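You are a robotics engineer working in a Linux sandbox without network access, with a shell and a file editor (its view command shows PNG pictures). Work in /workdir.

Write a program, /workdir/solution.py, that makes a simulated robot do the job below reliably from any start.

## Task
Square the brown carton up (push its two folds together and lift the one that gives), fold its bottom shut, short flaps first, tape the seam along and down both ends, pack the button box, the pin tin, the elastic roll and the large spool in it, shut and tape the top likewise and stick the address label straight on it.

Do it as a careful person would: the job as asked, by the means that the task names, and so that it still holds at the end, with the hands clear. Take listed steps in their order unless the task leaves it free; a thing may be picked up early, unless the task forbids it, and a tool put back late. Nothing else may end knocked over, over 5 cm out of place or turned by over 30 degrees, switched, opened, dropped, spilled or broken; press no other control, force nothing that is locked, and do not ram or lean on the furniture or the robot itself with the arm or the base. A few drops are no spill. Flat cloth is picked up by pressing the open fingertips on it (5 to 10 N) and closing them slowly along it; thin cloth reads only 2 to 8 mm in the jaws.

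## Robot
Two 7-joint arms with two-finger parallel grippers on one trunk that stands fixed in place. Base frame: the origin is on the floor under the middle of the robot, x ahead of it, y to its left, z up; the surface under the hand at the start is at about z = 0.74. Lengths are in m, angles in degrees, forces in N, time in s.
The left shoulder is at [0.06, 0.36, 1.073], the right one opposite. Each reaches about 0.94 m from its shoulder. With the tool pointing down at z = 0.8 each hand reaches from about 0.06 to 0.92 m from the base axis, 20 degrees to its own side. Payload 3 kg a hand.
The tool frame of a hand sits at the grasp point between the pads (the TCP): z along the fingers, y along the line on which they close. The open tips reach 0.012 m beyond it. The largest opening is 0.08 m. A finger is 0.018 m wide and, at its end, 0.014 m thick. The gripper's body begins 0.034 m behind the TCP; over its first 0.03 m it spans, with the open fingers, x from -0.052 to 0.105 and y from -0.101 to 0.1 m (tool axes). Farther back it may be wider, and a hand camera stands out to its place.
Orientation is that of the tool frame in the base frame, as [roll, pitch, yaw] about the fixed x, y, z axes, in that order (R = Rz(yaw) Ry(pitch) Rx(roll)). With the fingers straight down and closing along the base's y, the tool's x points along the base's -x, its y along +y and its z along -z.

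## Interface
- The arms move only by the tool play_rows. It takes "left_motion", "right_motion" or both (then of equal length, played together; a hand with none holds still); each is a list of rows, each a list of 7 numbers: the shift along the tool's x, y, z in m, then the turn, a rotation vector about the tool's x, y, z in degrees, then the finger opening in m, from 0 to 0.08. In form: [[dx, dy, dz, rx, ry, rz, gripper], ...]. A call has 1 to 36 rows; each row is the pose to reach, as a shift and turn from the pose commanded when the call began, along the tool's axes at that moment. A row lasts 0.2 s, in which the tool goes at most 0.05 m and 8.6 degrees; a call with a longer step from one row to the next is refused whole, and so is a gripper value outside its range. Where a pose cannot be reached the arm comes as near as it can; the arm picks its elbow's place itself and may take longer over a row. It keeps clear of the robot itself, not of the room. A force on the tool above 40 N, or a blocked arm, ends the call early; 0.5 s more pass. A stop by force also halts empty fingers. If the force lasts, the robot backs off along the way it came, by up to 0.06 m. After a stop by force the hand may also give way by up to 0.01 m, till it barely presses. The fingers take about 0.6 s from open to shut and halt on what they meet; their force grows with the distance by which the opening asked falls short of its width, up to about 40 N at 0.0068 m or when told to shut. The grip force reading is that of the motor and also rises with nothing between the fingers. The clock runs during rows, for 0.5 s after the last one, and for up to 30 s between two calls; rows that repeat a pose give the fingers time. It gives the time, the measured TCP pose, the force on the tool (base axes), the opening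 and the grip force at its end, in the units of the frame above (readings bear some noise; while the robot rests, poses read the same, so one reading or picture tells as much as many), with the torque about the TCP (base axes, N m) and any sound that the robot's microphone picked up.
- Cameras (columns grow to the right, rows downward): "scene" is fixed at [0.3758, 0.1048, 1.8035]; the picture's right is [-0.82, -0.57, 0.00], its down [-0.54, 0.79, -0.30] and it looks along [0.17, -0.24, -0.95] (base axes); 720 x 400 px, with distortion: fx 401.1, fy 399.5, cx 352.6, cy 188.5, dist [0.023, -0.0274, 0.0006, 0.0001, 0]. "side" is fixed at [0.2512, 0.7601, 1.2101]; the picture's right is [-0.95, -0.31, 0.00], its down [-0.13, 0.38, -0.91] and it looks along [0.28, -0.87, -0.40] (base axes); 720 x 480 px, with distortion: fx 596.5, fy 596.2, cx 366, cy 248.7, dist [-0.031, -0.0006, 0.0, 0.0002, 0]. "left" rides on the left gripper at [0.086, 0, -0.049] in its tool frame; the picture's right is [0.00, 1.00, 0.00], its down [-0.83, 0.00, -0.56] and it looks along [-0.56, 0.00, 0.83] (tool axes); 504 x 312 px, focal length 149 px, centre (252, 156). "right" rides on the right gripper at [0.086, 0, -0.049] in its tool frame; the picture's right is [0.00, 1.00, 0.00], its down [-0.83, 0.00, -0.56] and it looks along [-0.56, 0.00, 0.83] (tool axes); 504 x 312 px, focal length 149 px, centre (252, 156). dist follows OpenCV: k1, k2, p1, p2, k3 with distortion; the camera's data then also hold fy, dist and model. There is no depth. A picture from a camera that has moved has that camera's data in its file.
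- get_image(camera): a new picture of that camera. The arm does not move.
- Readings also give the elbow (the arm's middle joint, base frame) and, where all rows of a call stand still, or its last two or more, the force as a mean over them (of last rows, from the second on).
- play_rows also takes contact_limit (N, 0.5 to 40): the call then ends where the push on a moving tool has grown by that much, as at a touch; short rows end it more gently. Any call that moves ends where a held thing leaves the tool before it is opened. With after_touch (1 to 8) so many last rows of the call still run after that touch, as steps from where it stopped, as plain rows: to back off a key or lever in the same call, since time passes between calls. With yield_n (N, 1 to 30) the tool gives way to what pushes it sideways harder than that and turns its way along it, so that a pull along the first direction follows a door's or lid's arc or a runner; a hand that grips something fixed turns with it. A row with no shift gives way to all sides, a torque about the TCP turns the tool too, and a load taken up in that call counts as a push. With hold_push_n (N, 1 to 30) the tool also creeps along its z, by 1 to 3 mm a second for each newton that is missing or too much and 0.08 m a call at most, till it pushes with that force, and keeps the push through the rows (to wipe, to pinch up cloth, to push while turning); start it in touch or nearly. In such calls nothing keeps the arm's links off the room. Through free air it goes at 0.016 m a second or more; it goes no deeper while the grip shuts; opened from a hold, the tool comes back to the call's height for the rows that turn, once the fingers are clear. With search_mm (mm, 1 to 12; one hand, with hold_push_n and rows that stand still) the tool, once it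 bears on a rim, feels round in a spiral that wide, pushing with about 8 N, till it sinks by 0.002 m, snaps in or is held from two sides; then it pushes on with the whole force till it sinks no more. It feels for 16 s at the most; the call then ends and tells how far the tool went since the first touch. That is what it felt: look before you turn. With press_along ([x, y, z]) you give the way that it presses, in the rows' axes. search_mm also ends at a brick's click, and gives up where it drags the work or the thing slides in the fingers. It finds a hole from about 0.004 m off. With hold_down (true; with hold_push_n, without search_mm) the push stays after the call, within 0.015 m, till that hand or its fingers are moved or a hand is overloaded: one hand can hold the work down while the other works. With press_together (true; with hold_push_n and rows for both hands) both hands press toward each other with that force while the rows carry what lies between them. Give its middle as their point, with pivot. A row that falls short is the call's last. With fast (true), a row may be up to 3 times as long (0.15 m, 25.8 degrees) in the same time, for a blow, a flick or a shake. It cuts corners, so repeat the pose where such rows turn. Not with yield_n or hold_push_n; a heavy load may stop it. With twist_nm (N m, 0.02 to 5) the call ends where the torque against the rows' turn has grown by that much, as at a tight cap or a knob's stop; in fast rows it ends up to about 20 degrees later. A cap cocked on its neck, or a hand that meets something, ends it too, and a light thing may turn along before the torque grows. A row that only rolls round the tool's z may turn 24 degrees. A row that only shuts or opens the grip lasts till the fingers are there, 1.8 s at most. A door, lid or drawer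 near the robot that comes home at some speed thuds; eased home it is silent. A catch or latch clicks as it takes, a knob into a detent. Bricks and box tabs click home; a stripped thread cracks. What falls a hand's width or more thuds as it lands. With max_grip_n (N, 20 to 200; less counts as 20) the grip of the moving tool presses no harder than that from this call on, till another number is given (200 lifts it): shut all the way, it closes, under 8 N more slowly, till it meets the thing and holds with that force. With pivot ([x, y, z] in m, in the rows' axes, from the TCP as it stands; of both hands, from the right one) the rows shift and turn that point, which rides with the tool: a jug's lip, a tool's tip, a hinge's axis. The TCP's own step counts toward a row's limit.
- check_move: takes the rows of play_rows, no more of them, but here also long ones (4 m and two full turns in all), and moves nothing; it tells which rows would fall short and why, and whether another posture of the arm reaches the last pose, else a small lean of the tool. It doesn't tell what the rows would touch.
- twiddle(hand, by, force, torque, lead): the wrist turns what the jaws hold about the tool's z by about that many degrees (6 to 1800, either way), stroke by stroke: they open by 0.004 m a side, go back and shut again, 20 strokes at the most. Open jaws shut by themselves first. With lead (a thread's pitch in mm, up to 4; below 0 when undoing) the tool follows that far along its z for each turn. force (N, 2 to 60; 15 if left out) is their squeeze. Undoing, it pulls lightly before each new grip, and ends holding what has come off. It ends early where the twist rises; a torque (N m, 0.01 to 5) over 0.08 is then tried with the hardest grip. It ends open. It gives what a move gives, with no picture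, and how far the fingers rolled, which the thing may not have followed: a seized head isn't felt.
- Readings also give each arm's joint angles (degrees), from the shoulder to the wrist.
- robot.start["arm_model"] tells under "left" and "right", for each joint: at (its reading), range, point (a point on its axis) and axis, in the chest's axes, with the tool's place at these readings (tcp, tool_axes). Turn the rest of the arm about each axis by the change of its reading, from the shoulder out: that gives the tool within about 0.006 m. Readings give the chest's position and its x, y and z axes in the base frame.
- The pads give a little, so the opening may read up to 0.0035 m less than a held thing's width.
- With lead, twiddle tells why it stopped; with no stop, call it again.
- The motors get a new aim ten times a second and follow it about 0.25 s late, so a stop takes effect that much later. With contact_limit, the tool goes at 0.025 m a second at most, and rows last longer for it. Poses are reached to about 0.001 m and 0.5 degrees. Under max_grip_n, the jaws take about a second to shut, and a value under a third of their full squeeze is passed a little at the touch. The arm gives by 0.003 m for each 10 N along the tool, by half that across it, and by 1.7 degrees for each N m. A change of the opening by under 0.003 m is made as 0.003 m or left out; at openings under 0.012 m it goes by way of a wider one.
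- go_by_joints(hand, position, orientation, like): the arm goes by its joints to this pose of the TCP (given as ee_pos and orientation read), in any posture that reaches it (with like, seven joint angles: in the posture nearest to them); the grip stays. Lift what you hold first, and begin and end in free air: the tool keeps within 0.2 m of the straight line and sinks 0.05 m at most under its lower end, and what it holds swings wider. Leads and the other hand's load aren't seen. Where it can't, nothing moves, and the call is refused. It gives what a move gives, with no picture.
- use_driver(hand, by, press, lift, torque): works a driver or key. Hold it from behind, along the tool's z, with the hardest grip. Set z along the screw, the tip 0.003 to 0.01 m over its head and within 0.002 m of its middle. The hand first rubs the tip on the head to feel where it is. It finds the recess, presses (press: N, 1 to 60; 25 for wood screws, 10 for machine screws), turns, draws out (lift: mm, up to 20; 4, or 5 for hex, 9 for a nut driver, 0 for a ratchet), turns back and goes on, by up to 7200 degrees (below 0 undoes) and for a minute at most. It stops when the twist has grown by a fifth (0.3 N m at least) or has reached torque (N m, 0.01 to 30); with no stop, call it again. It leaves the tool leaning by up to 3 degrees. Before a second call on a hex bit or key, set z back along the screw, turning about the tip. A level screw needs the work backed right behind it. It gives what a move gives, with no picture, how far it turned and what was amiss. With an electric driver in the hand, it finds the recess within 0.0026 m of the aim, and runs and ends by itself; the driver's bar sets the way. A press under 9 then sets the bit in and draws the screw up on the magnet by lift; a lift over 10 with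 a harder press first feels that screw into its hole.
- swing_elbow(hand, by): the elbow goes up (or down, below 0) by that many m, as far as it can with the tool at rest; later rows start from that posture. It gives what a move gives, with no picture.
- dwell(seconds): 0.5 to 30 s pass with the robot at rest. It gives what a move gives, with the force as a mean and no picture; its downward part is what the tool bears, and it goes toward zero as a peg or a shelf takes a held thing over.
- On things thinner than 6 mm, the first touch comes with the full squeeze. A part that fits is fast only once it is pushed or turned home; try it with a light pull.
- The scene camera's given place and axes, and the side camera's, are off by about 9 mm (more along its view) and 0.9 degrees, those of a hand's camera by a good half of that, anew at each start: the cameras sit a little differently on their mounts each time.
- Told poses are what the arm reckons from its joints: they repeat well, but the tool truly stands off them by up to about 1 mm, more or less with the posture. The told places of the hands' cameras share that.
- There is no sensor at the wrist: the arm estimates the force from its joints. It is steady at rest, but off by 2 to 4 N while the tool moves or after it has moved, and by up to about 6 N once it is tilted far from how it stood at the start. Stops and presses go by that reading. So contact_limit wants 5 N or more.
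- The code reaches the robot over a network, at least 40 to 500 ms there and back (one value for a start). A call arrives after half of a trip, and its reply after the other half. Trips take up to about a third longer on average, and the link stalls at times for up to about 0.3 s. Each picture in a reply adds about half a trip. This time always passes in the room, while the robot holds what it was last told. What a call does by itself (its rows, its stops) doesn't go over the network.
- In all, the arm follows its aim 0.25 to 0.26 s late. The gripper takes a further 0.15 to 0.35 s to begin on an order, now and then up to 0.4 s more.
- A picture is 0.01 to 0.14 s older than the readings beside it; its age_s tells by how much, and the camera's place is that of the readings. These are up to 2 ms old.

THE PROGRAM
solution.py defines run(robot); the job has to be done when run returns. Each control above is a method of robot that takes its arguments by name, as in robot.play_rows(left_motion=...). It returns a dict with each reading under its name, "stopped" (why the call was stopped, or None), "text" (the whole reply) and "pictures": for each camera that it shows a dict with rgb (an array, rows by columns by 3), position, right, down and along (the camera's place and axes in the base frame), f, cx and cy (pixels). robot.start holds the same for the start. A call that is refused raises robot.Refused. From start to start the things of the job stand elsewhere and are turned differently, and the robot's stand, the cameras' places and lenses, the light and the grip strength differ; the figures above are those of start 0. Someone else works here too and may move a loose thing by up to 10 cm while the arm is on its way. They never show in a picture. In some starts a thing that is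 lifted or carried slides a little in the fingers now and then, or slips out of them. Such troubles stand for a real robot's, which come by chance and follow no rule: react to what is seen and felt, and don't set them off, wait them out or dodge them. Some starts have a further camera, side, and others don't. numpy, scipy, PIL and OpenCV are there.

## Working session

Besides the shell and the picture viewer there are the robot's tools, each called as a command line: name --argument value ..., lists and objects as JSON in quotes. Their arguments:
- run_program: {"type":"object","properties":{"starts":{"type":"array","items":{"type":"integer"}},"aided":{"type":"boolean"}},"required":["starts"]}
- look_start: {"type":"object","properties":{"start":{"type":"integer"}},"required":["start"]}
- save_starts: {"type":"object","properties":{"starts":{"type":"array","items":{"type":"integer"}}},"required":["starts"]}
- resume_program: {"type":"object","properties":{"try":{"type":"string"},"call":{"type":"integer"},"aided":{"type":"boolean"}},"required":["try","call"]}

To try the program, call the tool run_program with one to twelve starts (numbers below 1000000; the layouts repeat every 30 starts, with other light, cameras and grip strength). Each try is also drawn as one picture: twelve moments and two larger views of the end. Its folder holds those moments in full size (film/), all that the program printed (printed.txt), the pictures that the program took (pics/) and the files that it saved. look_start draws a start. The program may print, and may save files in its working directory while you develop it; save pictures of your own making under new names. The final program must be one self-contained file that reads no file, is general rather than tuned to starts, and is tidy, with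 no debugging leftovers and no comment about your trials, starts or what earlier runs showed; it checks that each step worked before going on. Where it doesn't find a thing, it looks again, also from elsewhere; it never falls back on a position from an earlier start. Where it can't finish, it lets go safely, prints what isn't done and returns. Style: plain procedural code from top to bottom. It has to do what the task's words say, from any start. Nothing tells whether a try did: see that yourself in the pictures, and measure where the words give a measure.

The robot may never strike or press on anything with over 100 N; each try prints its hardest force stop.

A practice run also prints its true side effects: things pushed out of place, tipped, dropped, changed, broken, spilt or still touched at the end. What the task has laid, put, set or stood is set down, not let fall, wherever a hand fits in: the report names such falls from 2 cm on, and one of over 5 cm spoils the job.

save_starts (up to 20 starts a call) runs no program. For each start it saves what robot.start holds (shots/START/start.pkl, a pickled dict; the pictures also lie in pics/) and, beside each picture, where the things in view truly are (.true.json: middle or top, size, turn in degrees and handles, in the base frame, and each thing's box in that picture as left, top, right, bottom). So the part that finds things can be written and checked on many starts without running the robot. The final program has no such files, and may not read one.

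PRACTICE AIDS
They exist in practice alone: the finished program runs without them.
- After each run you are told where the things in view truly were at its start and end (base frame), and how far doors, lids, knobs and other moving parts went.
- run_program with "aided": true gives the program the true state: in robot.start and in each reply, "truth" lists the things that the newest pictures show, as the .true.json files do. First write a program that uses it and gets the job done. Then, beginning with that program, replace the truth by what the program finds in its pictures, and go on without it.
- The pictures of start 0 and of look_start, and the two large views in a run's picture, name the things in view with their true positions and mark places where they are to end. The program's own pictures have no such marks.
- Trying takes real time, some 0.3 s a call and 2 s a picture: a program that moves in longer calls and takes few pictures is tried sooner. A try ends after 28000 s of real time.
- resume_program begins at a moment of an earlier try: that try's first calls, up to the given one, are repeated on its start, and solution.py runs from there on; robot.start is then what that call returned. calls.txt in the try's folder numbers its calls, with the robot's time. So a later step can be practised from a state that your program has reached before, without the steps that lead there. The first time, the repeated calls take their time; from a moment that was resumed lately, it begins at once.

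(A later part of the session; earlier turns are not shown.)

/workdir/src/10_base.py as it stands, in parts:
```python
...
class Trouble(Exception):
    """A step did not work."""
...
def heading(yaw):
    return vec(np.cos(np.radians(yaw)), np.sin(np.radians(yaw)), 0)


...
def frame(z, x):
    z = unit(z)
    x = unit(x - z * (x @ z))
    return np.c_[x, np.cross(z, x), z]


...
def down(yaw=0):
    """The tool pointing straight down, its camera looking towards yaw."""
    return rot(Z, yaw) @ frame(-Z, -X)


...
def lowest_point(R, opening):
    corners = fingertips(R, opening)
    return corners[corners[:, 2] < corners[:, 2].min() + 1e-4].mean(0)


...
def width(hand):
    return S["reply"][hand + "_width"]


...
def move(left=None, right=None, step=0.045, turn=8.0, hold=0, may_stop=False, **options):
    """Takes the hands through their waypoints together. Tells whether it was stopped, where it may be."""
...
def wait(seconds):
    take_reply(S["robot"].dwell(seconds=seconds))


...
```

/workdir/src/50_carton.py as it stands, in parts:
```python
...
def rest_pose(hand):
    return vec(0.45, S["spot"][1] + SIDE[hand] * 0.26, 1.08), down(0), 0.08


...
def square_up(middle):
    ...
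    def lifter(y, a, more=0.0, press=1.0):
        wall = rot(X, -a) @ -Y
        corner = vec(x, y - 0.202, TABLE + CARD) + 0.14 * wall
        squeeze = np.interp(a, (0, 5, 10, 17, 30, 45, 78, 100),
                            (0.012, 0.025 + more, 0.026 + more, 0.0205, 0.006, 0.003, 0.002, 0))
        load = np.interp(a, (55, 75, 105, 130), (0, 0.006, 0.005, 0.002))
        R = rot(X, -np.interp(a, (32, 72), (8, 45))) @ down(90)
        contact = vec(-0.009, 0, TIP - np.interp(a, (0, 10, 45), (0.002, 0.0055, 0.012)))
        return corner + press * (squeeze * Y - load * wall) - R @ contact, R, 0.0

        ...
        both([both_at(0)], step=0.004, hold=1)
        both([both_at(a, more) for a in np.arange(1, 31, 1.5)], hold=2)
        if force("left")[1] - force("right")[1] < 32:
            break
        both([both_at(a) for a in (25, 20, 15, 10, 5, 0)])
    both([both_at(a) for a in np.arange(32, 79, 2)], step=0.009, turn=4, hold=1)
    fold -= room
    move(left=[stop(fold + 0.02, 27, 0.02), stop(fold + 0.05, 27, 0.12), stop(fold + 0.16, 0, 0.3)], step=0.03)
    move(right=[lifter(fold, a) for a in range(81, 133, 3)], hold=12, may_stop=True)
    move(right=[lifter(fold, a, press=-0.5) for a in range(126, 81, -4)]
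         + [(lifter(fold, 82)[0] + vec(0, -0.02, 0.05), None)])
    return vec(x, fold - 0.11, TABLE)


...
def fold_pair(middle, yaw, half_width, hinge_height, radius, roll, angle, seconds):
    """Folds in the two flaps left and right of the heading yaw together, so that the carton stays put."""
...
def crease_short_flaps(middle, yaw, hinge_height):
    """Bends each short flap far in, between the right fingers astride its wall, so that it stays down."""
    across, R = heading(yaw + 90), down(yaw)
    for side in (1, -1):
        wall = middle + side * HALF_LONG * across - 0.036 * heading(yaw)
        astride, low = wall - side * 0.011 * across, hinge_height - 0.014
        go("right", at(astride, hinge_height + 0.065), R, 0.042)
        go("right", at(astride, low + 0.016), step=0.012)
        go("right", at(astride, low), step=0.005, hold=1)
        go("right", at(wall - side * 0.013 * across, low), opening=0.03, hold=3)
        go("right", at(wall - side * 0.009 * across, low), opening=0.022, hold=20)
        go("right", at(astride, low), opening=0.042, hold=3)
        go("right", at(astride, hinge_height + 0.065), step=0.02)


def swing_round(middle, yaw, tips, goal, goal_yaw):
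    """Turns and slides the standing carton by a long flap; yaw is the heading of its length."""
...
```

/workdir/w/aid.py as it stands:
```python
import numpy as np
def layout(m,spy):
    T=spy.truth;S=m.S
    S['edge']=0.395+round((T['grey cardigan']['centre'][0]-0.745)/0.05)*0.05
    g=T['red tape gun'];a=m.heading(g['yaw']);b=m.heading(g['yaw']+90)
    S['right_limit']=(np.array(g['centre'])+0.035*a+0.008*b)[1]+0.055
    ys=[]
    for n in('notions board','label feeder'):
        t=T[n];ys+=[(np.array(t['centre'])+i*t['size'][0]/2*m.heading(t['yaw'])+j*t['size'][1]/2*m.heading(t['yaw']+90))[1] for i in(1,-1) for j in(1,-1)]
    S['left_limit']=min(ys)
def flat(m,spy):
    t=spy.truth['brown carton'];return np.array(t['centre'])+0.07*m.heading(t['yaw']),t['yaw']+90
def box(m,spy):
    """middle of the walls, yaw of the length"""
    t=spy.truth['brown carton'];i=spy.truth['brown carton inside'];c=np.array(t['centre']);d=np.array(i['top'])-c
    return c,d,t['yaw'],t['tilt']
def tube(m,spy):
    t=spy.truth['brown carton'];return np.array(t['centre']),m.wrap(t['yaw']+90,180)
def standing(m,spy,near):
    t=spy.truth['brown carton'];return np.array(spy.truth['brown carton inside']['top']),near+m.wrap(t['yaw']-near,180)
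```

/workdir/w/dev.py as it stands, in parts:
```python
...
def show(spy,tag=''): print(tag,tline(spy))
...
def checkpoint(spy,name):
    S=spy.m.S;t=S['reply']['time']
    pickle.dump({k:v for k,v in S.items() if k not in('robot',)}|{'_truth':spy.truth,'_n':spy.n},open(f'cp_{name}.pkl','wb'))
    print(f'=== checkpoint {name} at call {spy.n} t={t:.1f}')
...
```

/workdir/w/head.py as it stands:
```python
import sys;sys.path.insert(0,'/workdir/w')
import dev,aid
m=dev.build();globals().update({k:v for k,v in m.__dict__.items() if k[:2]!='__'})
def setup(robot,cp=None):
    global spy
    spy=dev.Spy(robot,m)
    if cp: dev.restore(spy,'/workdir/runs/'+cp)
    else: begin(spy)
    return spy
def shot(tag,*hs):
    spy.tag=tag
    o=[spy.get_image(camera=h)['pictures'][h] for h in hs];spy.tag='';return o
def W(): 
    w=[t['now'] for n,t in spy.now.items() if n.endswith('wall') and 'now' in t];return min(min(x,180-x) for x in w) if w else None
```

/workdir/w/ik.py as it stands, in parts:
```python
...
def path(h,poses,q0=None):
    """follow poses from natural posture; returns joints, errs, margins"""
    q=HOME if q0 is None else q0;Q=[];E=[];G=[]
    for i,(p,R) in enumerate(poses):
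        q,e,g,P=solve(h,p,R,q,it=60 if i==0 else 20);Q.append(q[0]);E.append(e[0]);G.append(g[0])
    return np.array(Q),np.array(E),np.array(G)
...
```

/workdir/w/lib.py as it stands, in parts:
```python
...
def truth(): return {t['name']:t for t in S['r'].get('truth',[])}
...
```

```bash
cd /workdir && cut -c1-300 runs/054_start0/log.txt | tail -22
```

```text
#12 t=19 square_up:253 L[ 0.504 -0.042 0.783] F[0 0 1] w0.0 j[ 29 36 13 115 -15 31 -38] e1.28 R[ 0.504 -0.427 0.785] F[ 0 -2 1] w0.0 j[ -3 20 -6 145 -23 15 -76] e1.34  C[0.504,-0.164,0.742] -90/0 Wb=178 Wl=2
#13 t=20 square_up:256 L[ 0.504 -0.042 0.754] F[0 0 2] w0.0 j[ 30 40 12 113 -16 28 -37] e1.26 R[ 0.504 -0.426 0.755] F[0 0 1] w0.0 j[ -1 25 -8 144 -25 11 -74] e1.32  C[0.504,-0.164,0.742] -90/0 Wb=178 Wl=2
#14 t=22 square_up:259 L[ 0.505 -0.048 0.752] F[ 0 12 2] w0.0 j[ 30 41 11 112 -16 30 -37] e1.26 R[ 0.503 -0.405 0.755] F[ 1 -12 0] w0.0 j[ 1 25 -8 144 -25 12 -71] e1.32  C[0.505,-0.157,0.742] -90/0 Wb=178 Wl=2
#15 t=28 square_up:260 L[ 0.504 -0.05 0.753] F[ 0 10 0] w0.0 j[ 31 41 12 112 -16 30 -37] e1.26 R[ 0.504 -0.392 0.817] F[ 0 -9 2] w0.0 j[ 0 14 -4 147 -21 20 -74] e1.36  C[0.506,-0.16,0.742] -90/0 Wb=151 Wl=29
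#16 t=35 square_up:264 L[ 0.504 -0.166 0.757] F[0 6 0] w0.0 j[ 19 54 30 105 -9 9 -47] e1.20 R[ 0.505 -0.419 0.89 ] F[ -3 -10 27] w0.0 j[ 16 8 -10 142 -58 54 -39] e1.37  C[0.506,-0.28,0.746] -90/3 Wb=102 Wl=78
#17 t=39 square_up:266 L[ 0.504 -0.014 1.053] F[-1 0 0] w0.0 j[ 2 8 39 113 -6 61 -45] e1.38  C[0.506,-0.279,0.742] -90/0 Wb=105 Wl=75
#18 t=45 square_up:267 R[ 0.504 -0.298 0.854] F[ 0 -1 2] w0.0 j[ 23 17 -2 134 -49 60 -31] e1.35  C[0.505,-0.281,0.742] -90/0 Wb=47 Wl=133
#19 t=49 square_up:268 R[ 0.504 -0.428 0.933] F[-2 -2 1] w0.0 j[ 15 2 -10 142 -56 57 -44] e1.39  C[0.505,-0.282,0.742] -90/0 Wb=98 Wl=82
#20 t=52 run:6 R[ 0.404 -0.293 1.049] F[-1 0 0] w79.9 j[ 18 -34 -6 155 -4 60 15] e1.38  C[0.505,-0.282,0.742] -90/0 Wb=98 Wl=82
#22 t=58 tip_over:298 L[ 0.487 -0.14 0.88 ] F[0 0 3] w29.9 j[ 0 42 44 117 118 38 -16] e1.27 R[ 0.487 -0.425 0.88 ] F[0 3 5] w30.3 j[ 13 38 -48 127 75 111 -11] e1.29  C[0.505,-0.282,0.742] -90/0 Wb=98 Wl=82
#23 t=59 tip_over:300 L[ 0.488 -0.153 0.85 ] F[-1 0 4] w29.9 j[ 2 47 42 113 118 38 -18] e1.24 R[ 0.487 -0.412 0.85 ] F[-2 1 4] w30.3 j[ 13 42 -46 127 78 110 -14] e1.27  C[0.505,-0.28,0.742] -90/0 Wb=96 Wl=84
#24 t=61 tip_over:301 L[ 0.489 -0.164 0.85 ] F[-4 14 7] w29.9 j[ 4 48 42 111 118 37 -18] e1.24 R[ 0.487 -0.4 0.851] F[ 4 -10 5] w30.6 j[ 14 41 -45 129 79 109 -13] e1.28  C[0.505,-0.276,0.742] -90/0 Wb=93 Wl=87
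#25 t=62 tip_over:302 L[ 0.489 -0.164 0.858] F[-1 11 1] w29.9 j[ 4 47 42 112 119 36 -17] e1.24 R[ 0.488 -0.4 0.86 ] F[ 1 -9 4] w30.6 j[ 15 39 -46 129 78 108 -12] e1.28  C[0.506,-0.281,0.75] -90/1 Wb=91 Wl=89
#26 t=67 tip_over:303 L[ 0.55 -0.113 0.885] F[ 0 13 5] w29.9 j[ -6 52 41 104 78 53 99] e1.22 R[ 0.546 -0.348 0.886] F[ 0 -10 3] w30.6 j[ 17 49 -44 110 76 123 83] e1.24  C[0.44,-0.228,0.867] -91/89 Wb=90 Wl=90
#27 t=68 tip_over:307 L[ 0.55 -0.113 0.878] F[ 1 12 9] w29.9 j[ -5 53 41 104 78 53 98] e1.21 R[ 0.547 -0.348 0.879] F[-1 -8 9] w30.3 j[ 17 50 -44 109 77 124 83] e1.23  C[0.44,-0.227,0.861] -91/90 Wb=90 Wl=90
#28 t=71 tip_over:308 L[ 0.548 -0.1 0.877] F[-1 -2 4] w29.9 j[ -7 52 41 106 78 54 98] e1.22 R[ 0.546 -0.359 0.877] F[0 4 4] w30.3 j[ 16 51 -44 108 76 124 82] e1.23  C[0.439,-0.227,0.861] -90/90 Wb=91 Wl=89
#29 t=73 tip_over:309 L[ 0.547 -0.063 1.018] F[-1 -1 3] w29.9 j[-16 31 47 115 80 60 109] e1.31 R[ 0.547 -0.397 1.017] F[0 2 3] w30.3 j[ 17 37 -51 108 70 131 92] e1.29  C[0.439,-0.227,0.861] -90/90 Wb=91 Wl=89
#30 t=79 fold_pair:331 L[ 0.511 -0.086 0.961] F[0 1 3] w0.0 j[-10 26 56 123 58 18 -16] e1.34 R[ 0.511 -0.369 0.961] F[1 2 2] w0.0 j[ 30 4 -48 136 52 70 -49] e1.39  C[0.439,-0.227,0.861] -90/90 Wb=91 Wl=89
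#31 t=84 fold_pair:332 L[ 0.512 -0.163 0.92 ] F[1 5 9] w0.0 j[ 4 38 48 113 50 10 -10] e1.29 R[ 0.511 -0.292 0.921] F[ 0 -3 6] w0.0 j[ 39 8 -45 140 63 64 -52] e1.38  C[0.44,-0.228,0.861] -91/90 Bl=102 Br=100 Wb=90 Wl=90
#32 t=88 fold_pair:333 L[ 0.511 -0.066 1.051] F[0 0 2] w0.0 j[-16 9 56 124 60 33 -9] e1.38 R[ 0.511 -0.39 1.051] F[1 1 2] w0.0 j[ 31 -9 -50 133 40 75 -36] e1.39  C[0.439,-0.228,0.861] -90/90 Bl=52 Br=52 Wb=90 Wl=90
#33 t=90 run:12 L[0.451 0.03 1.08 ] F[0 0 1] w79.6 j[-17 -12 55 125 11 62 32] e1.39 R[ 0.411 -0.228 1.1 ] F[0 0 0] w79.6 j[ 25 -32 -4 146 -2 66 23] e1.38  C[0.439,-0.228,0.861] -90/90 Bl=52 Br=52 Wb=90 Wl=90
#35 t=91 crease_short_flaps:342 R[ 0.448 -0.174 1.025] F[-1 -3 2] w41.5 j[ 26 -17 -1 144 0 53 26] e1.40 !! stopped in row 4 (right hand): the force on the tool passed its limit at 40 N (the readings are from after the stop) (hand on the other arm); the commanded pose is now the measured one C[0.439,
```

View /workdir/runs/054_start0/film.png

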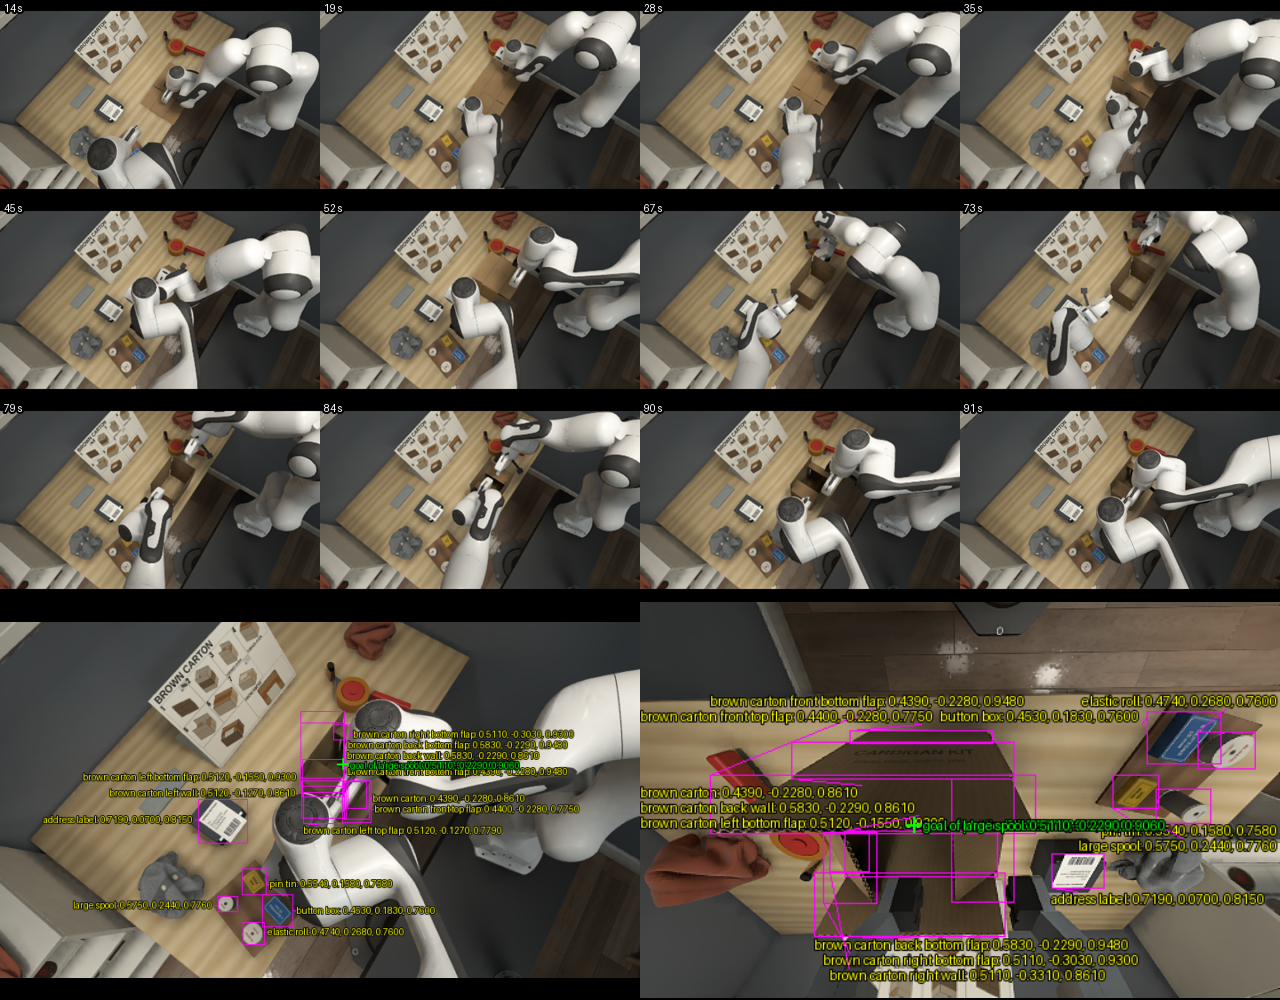

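```bash
cd /workdir && python3 - <<'E'
s=open('src/50_carton.py').read()
s=s.replace('return vec(0.45, S["spot"][1] + SIDE[hand] * 0.26, 1.08), down(0), 0.08','return vec(0.45, S["spot"][1] + SIDE[hand] * 0.4, 1.08), down(0), 0.08')
s=s.replace("(0, 0.006, 0.005, 0.002))","(0, 0.0045, 0.005, 0.002))")
s=s.replace("range(81, 133, 3)], hold=12","range(80, 135, 3)], hold=12")
open('src/50_carton.py','w').write(s)
E
cat > solution.py <<'E'
import sys;sys.path.insert(0,'/workdir/w')
from head import *
def run(robot):
    spy=setup(robot,'054_start0/cp_flip1.pkl')
    c,yaw=aid.standing(m,spy,90);print(c,yaw)
    fold_pair(c,yaw-90,HALF_LONG,0.908,0.045,0,105,0.5);dev.show(spy)
    move(left=rest_pose('left'),right=(at(c,1.1)-0.1*X,down(0),0.08));shot('short','right')
    c,yaw=aid.standing(m,spy,90);print(c,yaw)
    crease_short_flaps(c,yaw-90,0.908);dev.show(spy);dev.checkpoint(spy,'creased')
    c,yaw=aid.standing(m,spy,90)
    swing_round(c,yaw,0.982,S['tape_spot'],S['tape_yaw']);dev.show(spy)
    c,yaw=aid.standing(m,spy,0);print(c,yaw)
    go('right',at(c,1.12)-0.1*X,down(0),0.08);shot('swung','right')
    fold_pair(c,yaw,HALF_SHORT,0.912,0.055,90,98,4);dev.show(spy);dev.checkpoint(spy,'folded')
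E
```

```text
(no output)
```

resume_program --try "054_start0" --call 29 --aided true

```text
start 0: the program crashed; ended at 98 s after 10 calls; force stops 0; side effects: np carton left is still touched; np carton left bottom is still touched; np carton front bottom is still touched; picture: runs/055_start0/film.png
truly, at the start (base frame, m): brown carton middle [0.58, -0.15, 0.742], turned -90.0 degrees; button box middle [0.453, 0.183, 0.76], turned -11.0 degrees; brown carton inside top [0.535, -0.15, 0.813], turned -90.0 degrees; pin tin middle [0.554, 0.158, 0.758], turned -19.0 degrees; elastic roll middle [0.474, 0.268, 0.76], turned -14.0 degrees; large spool middle [0.575, 0.244, 0.776], turned -14.0 degrees; address label middle [0.719, 0.07, 0.815], turned -90.0 degrees; notions board middle [0.514, 0.213, 0.744], turned -14.0 degrees; grey cardigan middle [0.745, 0.309, 0.768], its own corners (two of the hem, then the upper outer ends) [[0.753, 0.383, 0.743], [0.815, 0.23, 0.743], [0.744, 0.255, 0.745], [0.688, 0.311, 0.742]], the middle of its top edge [0.802, 0.337, 0.742], 16% lying open; brown carton back top flap middle [0.666, -0.29, 0.751], turned to 0.0 degrees (shut 90.0, open 0.0); brown carton back wall middle [0.58, -0.29, 0.751], turned to 178.0 degrees (shut 90.0, open 0.0); brown carton back bottom flap middle [0.494, -0.29, 0.751], turned to 0.0 degrees (shut 90.0, open 0.0); label feeder middle [0.745, 0.07, 0.777], turned -90.0 degrees; brown carton front top flap middle [0.666, -0.15, 0.742], turned to 0.0 degrees (shut 90.0, open 0.0); brown carton left top flap middle [0.662, -0.12, 0.748], turned to 0.0 degrees (shut 90.0, open 0.0); brown carton left wall middle [0.58, -0.12, 0.748], turned to 2.0 degrees (shut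 90.0, open 0.0)
truly, at the end (base frame, m): brown carton middle [0.444, -0.227, 0.861], turned -88.0 degrees; button box middle [0.453, 0.183, 0.76], turned -11.0 degrees; brown carton inside top [0.516, -0.224, 0.906], turned -88.0 degrees; pin tin middle [0.554, 0.158, 0.758], turned -19.0 degrees; elastic roll middle [0.474, 0.268, 0.76], turned -14.0 degrees; large spool middle [0.575, 0.244, 0.776], turned -14.0 degrees; address label middle [0.719, 0.07, 0.815], turned -90.0 degrees; brown carton left bottom flap middle [0.512, -0.148, 0.88], turned to 143.3 degrees (shut 90.0, open 0.0); brown carton left wall middle [0.512, -0.126, 0.861], turned to 86.6 degrees (shut 90.0, open 0.0); brown carton front bottom flap middle [0.445, -0.227, 0.948], turned to 2.2 degrees (shut 90.0, open 0.0); brown carton left top flap middle [0.512, -0.126, 0.779], turned to 0.0 degrees (shut 90.0, open 0.0); brown carton back wall middle [0.588, -0.229, 0.861], turned to 93.4 degrees (shut 90.0, open 0.0); brown carton front top flap middle [0.445, -0.227, 0.775], turned to 0.9 degrees (shut 90.0, open 0.0); brown carton back bottom flap middle [0.588, -0.229, 0.948], turned to -0.2 degrees (shut 90.0, open 0.0); brown carton right bottom flap middle [0.52, -0.302, 0.93], turned to 51.6 degrees (shut 90.0, open 0.0); brown carton back top flap middle [0.587, -0.229, 0.775], turned to 0.9 degrees (shut 90.0, open 0.0)
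truly, parts that move: brown carton back top flap turns from 90 (shut) to 0 (open) degrees: 0 at the start, 0 to 0.9 on the way, 0.9 at the end; brown carton back wall turns from 90 (shut) to 0 (open) degrees: 178 at the start, 47.3 to 178 on the way, 93.4 at the end; brown carton back bottom flap turns from 90 (shut) to 0 (open) degrees: 0 at the start, -0.2 to 0 on the way, -0.2 at the end; brown carton front top flap turns from 90 (shut) to 0 (open) degrees: 0 at the start, 0 to 1.1 on the way, 0.9 at the end; brown carton left top flap turns from 90 (shut) to 0 (open) degrees: 0 at the start, 0 to 0 on the way, 0 at the end; brown carton left wall turns from 90 (shut) to 0 (open) degrees: 2 at the start, 2 to 132.7 on the way, 86.6 at the end; brown carton front bottom flap turns from 90 (shut) to 0 (open) degrees: 0.1 at the start, 0.1 to 2.2 on the way, 2.2 at the end; brown carton left bottom flap turns from 90 (shut) to 0 (open) degrees: 0 at the start, 0 to 143.3 on the way, 143.3 at the end
[ 0.511 -0.228  0.906] 90.0
 C[0.439,-0.228,0.861] -90/90 Bl=52 Wb=90 Wl=90
[ 0.511 -0.229  0.906] 90.0
Traceback (most recent call last):
  File "solution.py", line 9, in run
    crease_short_flaps(c,yaw-90,0.908);dev.show(spy);dev.checkpoint(spy,'creased')
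    ~~~~~~~~~~~~~~~~~~^^^^^^^^^^^^^^^^
  File "main", line 346, in crease_short_flaps
  File "main", line 164, in go
  File "main", line 156, in move
m.Trouble: stopped in row 5 (right hand): the held thing left the tool; the commanded pose is now the measured one
```

```bash
cd /workdir && cut -c1-300 runs/055_start0/log.txt | tail -32; cat runs/048_start0/solution.py; cat runs/047_start0/solution.py
```

```text
#30 t=79 fold_pair:331 L[ 0.511 -0.086 0.961] F[0 1 3] w0.0 j[-10 26 56 123 58 18 -16] e1.34 R[ 0.511 -0.369 0.961] F[1 2 2] w0.0 j[ 30 4 -48 136 52 70 -49] e1.38  C[0.439,-0.227,0.861] -90/90 Wb=91 Wl=89
#31 t=84 fold_pair:332 L[ 0.512 -0.163 0.92 ] F[1 5 9] w0.0 j[ 4 38 48 113 50 10 -10] e1.29 R[ 0.511 -0.292 0.921] F[ 0 -3 6] w0.0 j[ 39 8 -45 140 63 64 -52] e1.38  C[0.44,-0.228,0.861] -91/90 Bl=102 Wb=90 Wl=90
#32 t=88 fold_pair:333 L[ 0.511 -0.066 1.051] F[0 0 2] w0.0 j[-16 9 56 124 60 33 -9] e1.38 R[ 0.511 -0.39 1.051] F[1 1 2] w0.0 j[ 31 -9 -50 133 40 75 -36] e1.39  C[0.439,-0.228,0.861] -90/90 Bl=52 Wb=90 Wl=90
#33 t=90 run:7 L[0.451 0.17 1.081] F[ 0 -1 1] w79.6 j[-25 -30 46 138 23 66 7] e1.38 R[ 0.411 -0.227 1.1 ] F[0 0 1] w79.6 j[ 25 -32 -4 146 -2 66 23] e1.38  C[0.439,-0.228,0.861] -90/90 Bl=52 Wb=90 Wl=90
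#35 t=91 crease_short_flaps:342 R[ 0.475 -0.138 0.973] F[0 1 2] w41.5 j[ 27 -5 1 140 0 45 28] e1.39  C[0.439,-0.228,0.861] -90/90 Bl=52 Br=52 Wb=90 Wl=90
#36 t=93 crease_short_flaps:343 R[ 0.475 -0.137 0.912] F[-1 0 5] w41.5 j[ 27 2 1 143 0 35 29] e1.39  C[0.443,-0.223,0.861] -89/90 Bl=106 Br=52 Wb=93 Wl=87
#37 t=95 crease_short_flaps:344 R[ 0.475 -0.137 0.896] F[-1 -2 7] w41.8 j[ 27 4 1 143 0 33 29] e1.38  C[0.443,-0.223,0.861] -89/90 Bl=126 Br=52 Wb=93 Wl=87
#38 t=96 crease_short_flaps:345 R[ 0.475 -0.139 0.896] F[ 2 -1 4] w30.9 j[ 27 4 1 143 0 32 28] e1.38  C[0.444,-0.226,0.861] -88/90 Bl=132 Br=52 Wb=93 Wl=87
#39 t=98 crease_short_flaps:346 R[ 0.475 -0.135 0.896] F[ 0 -1 2] w22.1 j[ 27 4 1 143 0 32 29] e1.38 !! stopped in row 5 (right hand): the held thing left the tool; the commanded pose is now the measured one C[0.444,-0.227,0.861] -88/90 Bf=2 Bl=143 Br=52 Wb=93 Wl=87
import sys;sys.path.insert(0,'/workdir/w')
from lib import *
import lib
def run(robot):
    init(robot);S['showgun']=False;lib.ROLLER[0]=-0.192
    c=V(0.589,-0.171,0.914);u=rot(Z,4)@X;v=np.cross(Z,u)
    RH=aim(-70,65);p=c+0.06*u+0.05*v-lowest(RH,0)
    e=c-0.1035*u-0.002*Z
    th=5
    for o in (0.009,0.008,0.007,0.006):
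        go('right',*gunpose(e-o*u-0.006*Z,u,-Z,th),v=0.004,hold=2,quiet=True);brief('in %.3f'%o)
    for d in (0.011,0.016,0.022,0.03,0.04,0.05,0.06):
        go('right',*gunpose(e-o*u-d*Z,u,-Z,th),v=0.003,hold=2,quiet=True);brief('wall %.3f'%d)
    print(cpos())
    for th in (20,35,42,46,50,55,60,65,70):
        go('right',*gunpose(e-(o+0.002)*u-d*Z,u,-Z,th),v=0.008,w=2,hold=2,quiet=True);brief(th)
        if 'snap' in S['r']['text']: break
    print(cpos())
    rel('right',-0.03*u,v=0.005,hold=2,quiet=True);brief('away');print(cpos())
    move(right=[(S['cmd']['right'][0]+0.1*Z,None),(V(0.45,-0.4,1.15),None)],v=0.02,quiet=True)
    move(left=[(p+0.08*Z,RH),(V(0.45,-0.08,1.06),aim(-30,80),0.08),viewpose(V(0.37,-0.17,1.0),0,50)],quiet=True);pic('left','d');inhand()
import sys;sys.path.insert(0,'/workdir/w')
from lib import *
import lib
def run(robot):
    init(robot);S['showgun']=False;lib.ROLLER[0]=-0.192
    c=V(0.589,-0.171,0.914);u=rot(Z,4)@X;v=np.cross(Z,u)
    RH=aim(-70,65);p=c+0.06*u+0.05*v-lowest(RH,0)
    move(left=[(c-0.05*u+0.2*v+0.1*Z,aim(-70,50),0.0),(p+0.05*Z,RH)],quiet=True)
    go('left',p-0.016*Z,v=0.008,hold=2)
    e=c-0.1035*u-0.002*Z
    th=5
    go('right',*gunpose(e-0.016*u-0.006*Z,u,-Z,th),v=0.015,w=3,hold=2);brief('free')
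    for o in (0.012,0.011,0.010):
        go('right',*gunpose(e-o*u-0.006*Z,u,-Z,th),v=0.004,hold=2,quiet=True);brief('in %.3f'%o)
    for d in (0.011,0.016,0.022,0.03,0.04,0.05,0.06):
        go('right',*gunpose(e-0.010*u-d*Z,u,-Z,th),v=0.003,hold=2,quiet=True);brief('wall %.3f'%d)
    print(cpos())
    for th in (20,35,45,50,55,60,65,70):
        go('right',*gunpose(e-0.010*u-d*Z,u,-Z,th),v=0.008,w=2,hold=2,quiet=True);brief(th)
        if 'snap' in S['r']['text']: break
    print(cpos())
    rel('right',-0.03*u,v=0.005,hold=2,quiet=True);brief('away');print(cpos())
    move(right=[(S['cmd']['right'][0]+0.1*Z,None),(V(0.45,-0.4,1.15),None)],v=0.02,quiet=True)
    move(left=[(p+0.08*Z,RH),(V(0.45,-0.08,1.06),aim(-30,80),0.08),viewpose(V(0.37,-0.17,1.0),0,50)],quiet=True);pic('left','d');inhand()
```

```bash
cd /workdir && cut -c1-200 runs/048_start0/printed.txt | head -40; echo; cut -c1-200 runs/047_start0/printed.txt | head -14; cat runs/045_start0/solution.py; cut -c1-220 runs/045_start0/printed.txt | head -40
```

```text
restored state of t= 386.4 now 386.4
in 0.009 F [-4.   1.2  0.7] w 0.0218 err [-1.6  1.1 -0.7] 0.4 []
in 0.008 F [-4.   1.   0.6] w 0.0218 err [-2.5  1.  -0.7] 0.4 []
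in 0.007 F [-4.7  1.1  1.5] w 0.0218 err [-2.6  1.1 -0.5] 0.6 ['rip']
in 0.006 F [-6.7  0.8  1.3] w 0.0218 err [-3.   0.9 -0.3] 0.5 []
wall 0.011 F [-5.9  1.4  1.1] w 0.0218 err [-3.2  1.4  0.1] 0.5 []
wall 0.016 F [-3.4  0.4  0.7] w 0.0218 err [-2.8  1.  -0.2] 0.3 []
wall 0.022 F [-6.   0.9  0.1] w 0.0218 err [-2.9  1.6  0.1] 0.3 ['rip']
wall 0.030 F [-3.7  0.2  1.7] w 0.0218 err [-2.8  1.6 -0. ] 0.3 []
wall 0.040 F [-4.4  1.3  0.6] w 0.0218 err [-2.9  1.4 -0.8] 0.2 ['rip']
wall 0.050 F [-5.8  0.3  1.6] w 0.0218 err [-2.9  1.2 -0.4] 0.2 []
wall 0.060 F [-3.3  2.3 -1.4] w 0.0218 err [-2.8  1.1 -0.9] 0.3 []
([0.585, -0.1, 0.861], -175.0, 90)
20 F [-0.8  2.4  0.1] w 0.0218 err [-1.4  0.9 -0.7] 0.2 []
35 F [-1.3  0.8  0.6] w 0.0218 err [-1.6  1.3 -0.5] 0.4 []
42 F [-3.8  1.1  0.6] w 0.0218 err [-1.7  1.5 -0.4] 0.5 []
46 F [-2.4  0.8 -1.7] w 0.0218 err [-2.1  1.1 -0.7] 0.4 []
50 F [-3.  -0.3 -1.2] w 0.0218 err [-1.9  1.3 -0.5] 0.6 ['snap']
([0.585, -0.1, 0.861], -175.0, 90)
away F [ 1.8  0.9 -0.1] w 0.0218 err [-1.2  1.4 -0.6] 0.2 []
([0.585, -0.1, 0.861], -175.0, 90)
 centre [-0.0483  0.0173  0.0001] handle [ 0.0447 -0.0002  0.0002] w 0.0218 39.7 tq [ 0.1241 -0.2413  0.6601]

restored state of t= 373.0 now 373.1
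t=379.9 L p=[ 0.6469 -0.1213  0.9281] err=15.5mm/0.7 F=[-2.3  0.  23.8] w=0.0 j=[ -13   67   69   89  -64   45 -184]
t=382.8 R p=[ 0.2801 -0.1913  0.9558] err=2.3mm/0.5 F=[0.3 2.2 0.4] w=0.0218 j=[  4  -6 -14 173  76  92 -71]
free F [0.3 2.2 0.4] w 0.0218 err [-1.8  1.2 -0.8] 0.5 []
in 0.012 F [0.8 0.9 0.4] w 0.0218 err [-1.8  1.7 -0.4] 0.5 []
in 0.011 F [0.4 1.8 0.5] w 0.0218 err [-1.3  1.1 -0.2] 0.5 []
in 0.010 F [-0.2  1.3  0.5] w 0.0218 err [-1.3  0.8 -0.7] 0.5 []
wall 0.011 F [-0.2  1.4  2.1] w 0.0218 err [-1.3  1.7 -0.1] 0.5 []
wall 0.016 F [0.  0.5 1.6] w 0.0218 err [-1.2  1.3 -0.5] 0.5 []
wall 0.022 F [ 0.6 -0.3 -0.7] w 0.0218 err [-1.3  1.  -0.2] 0.5 []
wall 0.030 F [0.  1.8 0.4] w 0.0218 err [-1.9  1.1 -0. ] 0.5 []
wall 0.040 F [-0.1  0.5 -0.1] w 0.0218 err [-1.4  1.6 -0.2] 0.5 []
wall 0.050 F [-0.8  0.8  0.8] w 0.0218 err [-1.8  1.7 -0.3] 0.5 []
wall 0.060 F [-0.1  2.2 -0.3] w 0.0218 err [-1.3  1.3 -0.8] 0.5 []
import sys;sys.path.insert(0,'/workdir/w')
from lib import *
import lib
def run(robot):
    init(robot);S['showgun']=False;lib.ROLLER[0]=-0.192
    c=V(0.589,-0.171,0.914);u=rot(Z,4)@X;v=np.cross(Z,u)
    go('left',*viewpose(c-0.11*u+0.16*v+0.07*Z,-86,50),quiet=True)
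    go('right',*gunpose(c-0.073*u+0.009*Z,-Z,-u,-54),v=0.006,hold=2,quiet=True);brief('down')
    go('right',*gunpose(c-0.1*u+0.009*Z,-Z,-u,-60),v=0.006,w=2,hold=2,quiet=True);brief('roll');pic('left','a1')
    e=c-0.1035*u-0.002*Z
    move(right=[gunpose(e+0.014*(Z*np.cos(np.radians(k))-u*np.sin(np.radians(k))),-Z,-u,-60) for k in (22,45,68,90)],v=0.004,hold=2,quiet=True);brief('round');print(cpos());pic('left','a2')
    for k,d in enumerate((0.025,0.05)):
        go('right',*gunpose(e-0.014*u-d*Z,-Z,-u,-60),v=0.005,hold=2,quiet=True);brief('wall');print(cpos());pic('left','b%d'%k)
    for th in (42,52,62,72,82):
        d=max(0.011,0.0247*np.cos(np.radians(111.4-th)))
        go('right',*gunpose(e-(d-0.001)*u-0.05*Z,u,-Z,th),v=0.008,w=2,hold=2,quiet=True);brief(th);print(cpos());pic('left','c%d'%th)
    rel('right',-0.03*u,v=0.005,hold=2,quiet=True);brief('away');print(cpos());pic('left','d')
restored state of t= 363.0 now 363.3
down F [-0.1  0.3  3.6] w 0.0218 err [-0.5  0.6 -0.4] 0.4 []
roll F [-2.7  1.9  6.5] w 0.0218 err [-1.   1.3 -0.1] 0.2 ['rip']
round F [ 0.2  1.9 -1.1] w 0.0218 err [-0.5  1.4 -0.6] 0.2 []
([0.584, -0.098, 0.861], -176.0, 90)
wall F [-0.2  2.7  0.3] w 0.0218 err [-0.7  1.4 -0.7] 0.2 []
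([0.584, -0.098, 0.861], -176.0, 90)
wall F [0.6 1.5 0.6] w 0.0218 err [-0.9  0.9 -0.6] 0.2 []
([0.584, -0.098, 0.861], -176.0, 90)
42 F [-0.7  1.9  0.5] w 0.0218 err [-0.7  1.1 -0.6] 0.2 []
([0.587, -0.098, 0.861], -176.0, 90)
52 F [0.3 0.8 0.1] w 0.0218 err [-0.6  0.8 -0.2] 0.3 []
([0.587, -0.098, 0.861], -176.0, 90)
62 F [ 0.5  0.6 -0.1] w 0.0218 err [-1.1  0.3 -0.3] 0.2 []
([0.588, -0.098, 0.861], -176.0, 90)
72 F [-0.3  1.4  0.4] w 0.0218 err [-0.7  1.4 -0.9] 0.4 []
([0.595, -0.097, 0.861], -175.0, 90)
82 F [0.  1.  0.3] w 0.0218 err [-0.5  0.8 -0.9] 0.2 []
([0.61, -0.096, 0.861], -175.0, 90)
away F [ 1.5 -0.3  0.9] w 0.0218 err [-0.1  1.2 -0.9] 0.2 []
([0.61, -0.096, 0.861], -175.0, 90)
```

```bash
cd /workdir && python3 - <<'E'
s=open('src/50_carton.py').read()
old=s[s.index('        go("right", at(wall - side * 0.013 * across, low), opening=0.03, hold=3)'):s.index('        go("right", at(astride, low), opening=0.042, hold=3)')]
s=s.replace(old,'''        for inward, opening in ((0.013, 0.03), (0.009, 0.022)):
            go("right", at(wall - side * inward * across, low), opening=opening, hold=3, may_stop=True)
        wait(4)
''')
open('src/50_carton.py','w').write(s)
E
cat > src/60_tape.py <<'E'
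# ---------------------------------------------------------------- taping

GUN_GRIP = vec(-0.038, -0.0172, 0.029)    # on its handle, from its middle, the roller lying ahead
ROLLER = vec(-0.181, -0.034, 0)           # in the tool's axes
ROLLER_RADIUS = 0.011


def gun_rest_pose(rise):
    middle, yaw = S["gun"]
    return at(middle, TABLE + rise) + rot(Z, yaw) @ GUN_GRIP, down(yaw)


def gun_carry_pose():
    middle, yaw = S["gun"]
    return at(gun_rest_pose(0)[0] - 0.04 * X, 1.08), rot(Z, yaw) @ rot(X, 90) @ down(0)


def take_gun():
    go("right", *gun_rest_pose(0.1), 0.05)
    go("right", *gun_rest_pose(0), step=0.015, hold=1)
    go("right", opening=0.0, hold=5)
    if not 0.018 < width("right") < 0.026:
        raise Trouble("the tape gun's handle is not between the fingers")
    go("right", *gun_rest_pose(0.02), step=0.005)
    move(right=[gun_rest_pose(0.08), gun_carry_pose()], step=0.02)


def put_gun_back():
    move(right=[gun_carry_pose(), gun_rest_pose(0.08), gun_rest_pose(0.012)], step=0.02)
    go("right", *gun_rest_pose(0), step=0.003, hold=2)
    go("right", opening=0.05, hold=4)
    go("right", *gun_rest_pose(0.1), step=0.02)


def tape_seam(middle, yaw, top):
    """Lays one strip up the far wall, along the seam and down the near wall, while the left hand holds."""
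    along, across = heading(yaw), heading(yaw + 90)
    end = HALF_LONG + CARD / 2

    def gun(s, height, swing):
        """The roller s beyond the carton's middle and height over its top, the gun swung away by swing."""
        R = rot(across, -swing) @ frame(across, Z)
        return at(middle, top + height) + s * along - R @ ROLLER, R

    def corner(side, angle, swing, radius):
        s, c = np.sin(np.radians(angle)), np.cos(np.radians(angle))
        return gun(side * (end - 0.003 + (radius + 0.003) * s), -0.003 + (radius + 0.003) * c, swing)

    def holder(s, sideways, direction, slope, height):
        R = aim(yaw + direction, slope)
        return at(middle, top + height) + s * along + sideways * across - lowest_point(R, 0.06), R, 0.06

    on_seam, beside_seam = (-0.062, 0, -47, 40), (0.0, 0.055, -90, 35)
    move(left=[holder(-0.062, 0.15, -60, 40, 0.16), holder(*on_seam, 0.08)])
    go("left", *holder(*on_seam, -0.012), step=0.008, hold=1)

    move(right=[gun(0.1, 0.13, 30), gun(end + 0.045, 0.06, -20), gun(end + 0.025, -0.05, -30)], step=0.03)
    go("right", *gun(end + 0.0055, -0.05, -30), step=0.003, hold=2)
    move(right=[gun(end + 0.0055, -0.003, -30)]
         + [corner(1, a, np.interp(a, (0, 90), (0, -30)), np.interp(a, (0, 90), (0.008, 0.0055))) for a in (72, 54, 36, 18, 0)],
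         step=0.004, turn=3, hold=1)
    go("right", *gun(0.015, 0.008, 12), step=0.008, hold=1)

    move(left=[holder(*on_seam, 0.03), holder(-0.062, 0.1, -60, 40, 0.05), holder(0, 0.1, -90, 35, 0.04),
               holder(*beside_seam, 0.01)], step=0.02)
    go("left", *holder(*beside_seam, -0.012), step=0.005, hold=1)

    go("right", *gun(0.003 - end, 0.008, 60), step=0.008, hold=1)
    move(right=[corner(-1, a, np.interp(a, (0, 90), (60, 85)), np.interp(a, (0, 90), (0.008, 0.005))) for a in (18, 36, 54, 72, 90)],
         step=0.004, turn=3, hold=1)
    go("right", *gun(-end - 0.005, -0.068, 78), step=0.004, hold=1)
    S["heard"] = ""
    for swing in (45, 38, 32, 26, 20):
        go("right", *gun(-end - 0.008, -0.068, swing), step=0.008, turn=3, hold=2)
        if "snap" in S["heard"]:
            break
    move(right=[gun(-end - 0.04, -0.068, swing), gun(-end - 0.05, 0.08, swing)], step=0.015)
    move(left=[holder(*beside_seam, 0.03), holder(0, 0.15, -90, 45, 0.15)], step=0.02)
E
cat >> w/aid.py <<'E'
def gun(m,spy):
    g=spy.truth['red tape gun'];m.S['gun']=(np.array(g['centre']),g['yaw'])
E
cat > solution.py <<'E'
import sys;sys.path.insert(0,'/workdir/w')
from head import *
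def run(robot):
    spy=setup(robot,'054_start0/cp_flip1.pkl')
    c,yaw=aid.standing(m,spy,90);print(c,yaw)
    fold_pair(c,yaw-90,HALF_LONG,0.908,0.045,0,105,0.5);dev.show(spy)
    move(left=rest_pose('left'),right=(at(c,1.1)-0.1*X,down(0),0.08));shot('short','right')
    c,yaw=aid.standing(m,spy,90);print(c,yaw)
    crease_short_flaps(c,yaw-90,0.908);dev.show(spy);dev.checkpoint(spy,'creased')
    c,yaw=aid.standing(m,spy,90)
    swing_round(c,yaw,0.982,S['tape_spot'],S['tape_yaw']);dev.show(spy)
    c,yaw=aid.standing(m,spy,0);print(c,yaw)
    go('right',at(c,1.12)-0.1*X,down(0),0.08);shot('swung','right')
    fold_pair(c,yaw,HALF_SHORT,0.912,0.055,90,98,4);dev.show(spy);dev.checkpoint(spy,'folded')
    aid.gun(m,spy);take_gun();dev.checkpoint(spy,'gun');shot('gun','right')
    c,yaw=aid.standing(m,spy,0);print(c,yaw)
    tape_seam(c,yaw,0.914);dev.show(spy);dev.checkpoint(spy,'taped')
E
```

```text
(no output)
```

resume_program --try "054_start0" --call 29 --aided true

```text
start 0: the program ran to its end; ended at 241 s after 58 calls; force stops 0; side effects: np gun is still touched; picture: runs/056_start0/film.png
truly, at the start (base frame, m): brown carton middle [0.58, -0.15, 0.742], turned -90.0 degrees; button box middle [0.453, 0.183, 0.76], turned -11.0 degrees; brown carton inside top [0.535, -0.15, 0.813], turned -90.0 degrees; pin tin middle [0.554, 0.158, 0.758], turned -19.0 degrees; elastic roll middle [0.474, 0.268, 0.76], turned -14.0 degrees; large spool middle [0.575, 0.244, 0.776], turned -14.0 degrees; address label middle [0.719, 0.07, 0.815], turned -90.0 degrees; notions board middle [0.514, 0.213, 0.744], turned -14.0 degrees; grey cardigan middle [0.745, 0.309, 0.768], its own corners (two of the hem, then the upper outer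 ends) [[0.753, 0.383, 0.743], [0.815, 0.23, 0.743], [0.744, 0.255, 0.745], [0.688, 0.311, 0.742]], the middle of its top edge [0.802, 0.337, 0.742], 16% lying open; brown carton back top flap middle [0.666, -0.29, 0.751], turned to 0.0 degrees (shut 90.0, open 0.0); brown carton back wall middle [0.58, -0.29, 0.751], turned to 178.0 degrees (shut 90.0, open 0.0); brown carton back bottom flap middle [0.494, -0.29, 0.751], turned to 0.0 degrees (shut 90.0, open 0.0); label feeder middle [0.745, 0.07, 0.777], turned -90.0 degrees; brown carton front top flap middle [0.666, -0.15, 0.742], turned to 0.0 degrees (shut 90.0, open 0.0); brown carton left top flap middle [0.662, -0.12, 0.748], turned to 0.0 degrees (shut 90.0, open 0.0); brown carton left wall middle [0.58, -0.12, 0.748], turned to 2.0 degrees (shut 90.0, open 0.0)
truly, at the end (base frame, m): brown carton middle [0.614, -0.12, 0.861], turned -171.0 degrees; button box middle [0.453, 0.183, 0.76], turned -11.0 degrees; brown carton inside top [0.626, -0.19, 0.906], turned -171.0 degrees; pin tin middle [0.554, 0.158, 0.758], turned -19.0 degrees; elastic roll middle [0.474, 0.268, 0.76], turned -14.0 degrees; large spool middle [0.575, 0.244, 0.776], turned -14.0 degrees; address label middle [0.719, 0.07, 0.815], turned -90.0 degrees; red tape gun middle [0.43, -0.209, 1.141], turned 13.0 degrees; brown carton front bottom flap middle [0.62, -0.155, 0.912], turned to 90.4 degrees (shut 90.0, open 0.0); brown carton right bottom flap middle [0.559, -0.202, 0.908], turned to 90.2 degrees (shut 90.0, open 0.0); brown carton left bottom flap middle [0.69, -0.18, 0.908], turned to 90.0 degrees (shut 90.0, open 0.0); brown carton back bottom flap middle [0.629, -0.227, 0.912], turned to 90.2 degrees (shut 90.0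, open 0.0); brown carton right wall middle [0.524, -0.207, 0.861], turned to 88.8 degrees (shut 90.0, open 0.0); brown carton left wall middle [0.725, -0.175, 0.861], turned to 88.8 degrees (shut 90.0, open 0.0); brown carton back wall middle [0.634, -0.262, 0.861], turned to 91.2 degrees (shut 90.0, open 0.0); brown carton front top flap middle [0.615, -0.123, 0.775], turned to 5.8 degrees (shut 90.0, open 0.0)
truly, parts that move: brown carton back top flap turns from 90 (shut) to 0 (open) degrees: 0 at the start, 0 to 2.2 on the way, 1.7 at the end; brown carton back wall turns from 90 (shut) to 0 (open) degrees: 178 at the start, 89.1 to 178 on the way, 91.2 at the end; brown carton back bottom flap turns from 90 (shut) to 0 (open) degrees: 0 at the start, -0.2 to 90.4 on the way, 90.2 at the end; brown carton front top flap turns from 90 (shut) to 0 (open) degrees: 0 at the start, -0.4 to 17.5 on the way, 5.8 at the end; brown carton left top flap turns from 90 (shut) to 0 (open) degrees: 0 at the start, 0 to 0 on the way, 0 at the end; brown carton left wall turns from 90 (shut) to 0 (open) degrees: 2 at the start, 2 to 90.9 on the way, 88.8 at the end; brown carton left bottom flap turns from 90 (shut) to 0 (open) degrees: 0 at the start, 0 to 143.3 on the way, 90 at the end; brown carton right bottom flap turns from 90 (shut) to 0 (open) degrees: -0 at the start, -0 to 145 on the way, 90.2 at the end
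[ 0.511 -0.228  0.906] 90.0
 C[0.439,-0.228,0.861] -90/90 Bl=52 Br=52 Wb=90 Wl=90 Wr=90
[ 0.511 -0.229  0.906] 90.0
 C[0.441,-0.237,0.861] -86/90 Bl=85 Br=86 Wb=93 Wl=87 Wr=87
=== checkpoint creased at call 50 t=121.3
 C[0.581,-0.127,0.861] -177/90 Bl=85 Br=86 Wb=93 Wl=87 Wr=87
[ 0.585 -0.199  0.906] 3.0
 C[0.579,-0.128,0.861] -177/90 Bb=52 Bf=52 Bl=88 Br=88 Tb=2 Wb=91 Wl=89 Wr=89
=== checkpoint folded at call 62 t=157.2
=== checkpoint gun at call 67 t=170.0
[ 0.583 -0.2    0.906] 3.0
 C[0.614,-0.12,0.861] -171/90 Bb=90 Bf=90 Bl=90 Br=90 Tf=6 Wb=91 Wl=89 Wr=89
=== checkpoint taped at call 87 t=240.8
```

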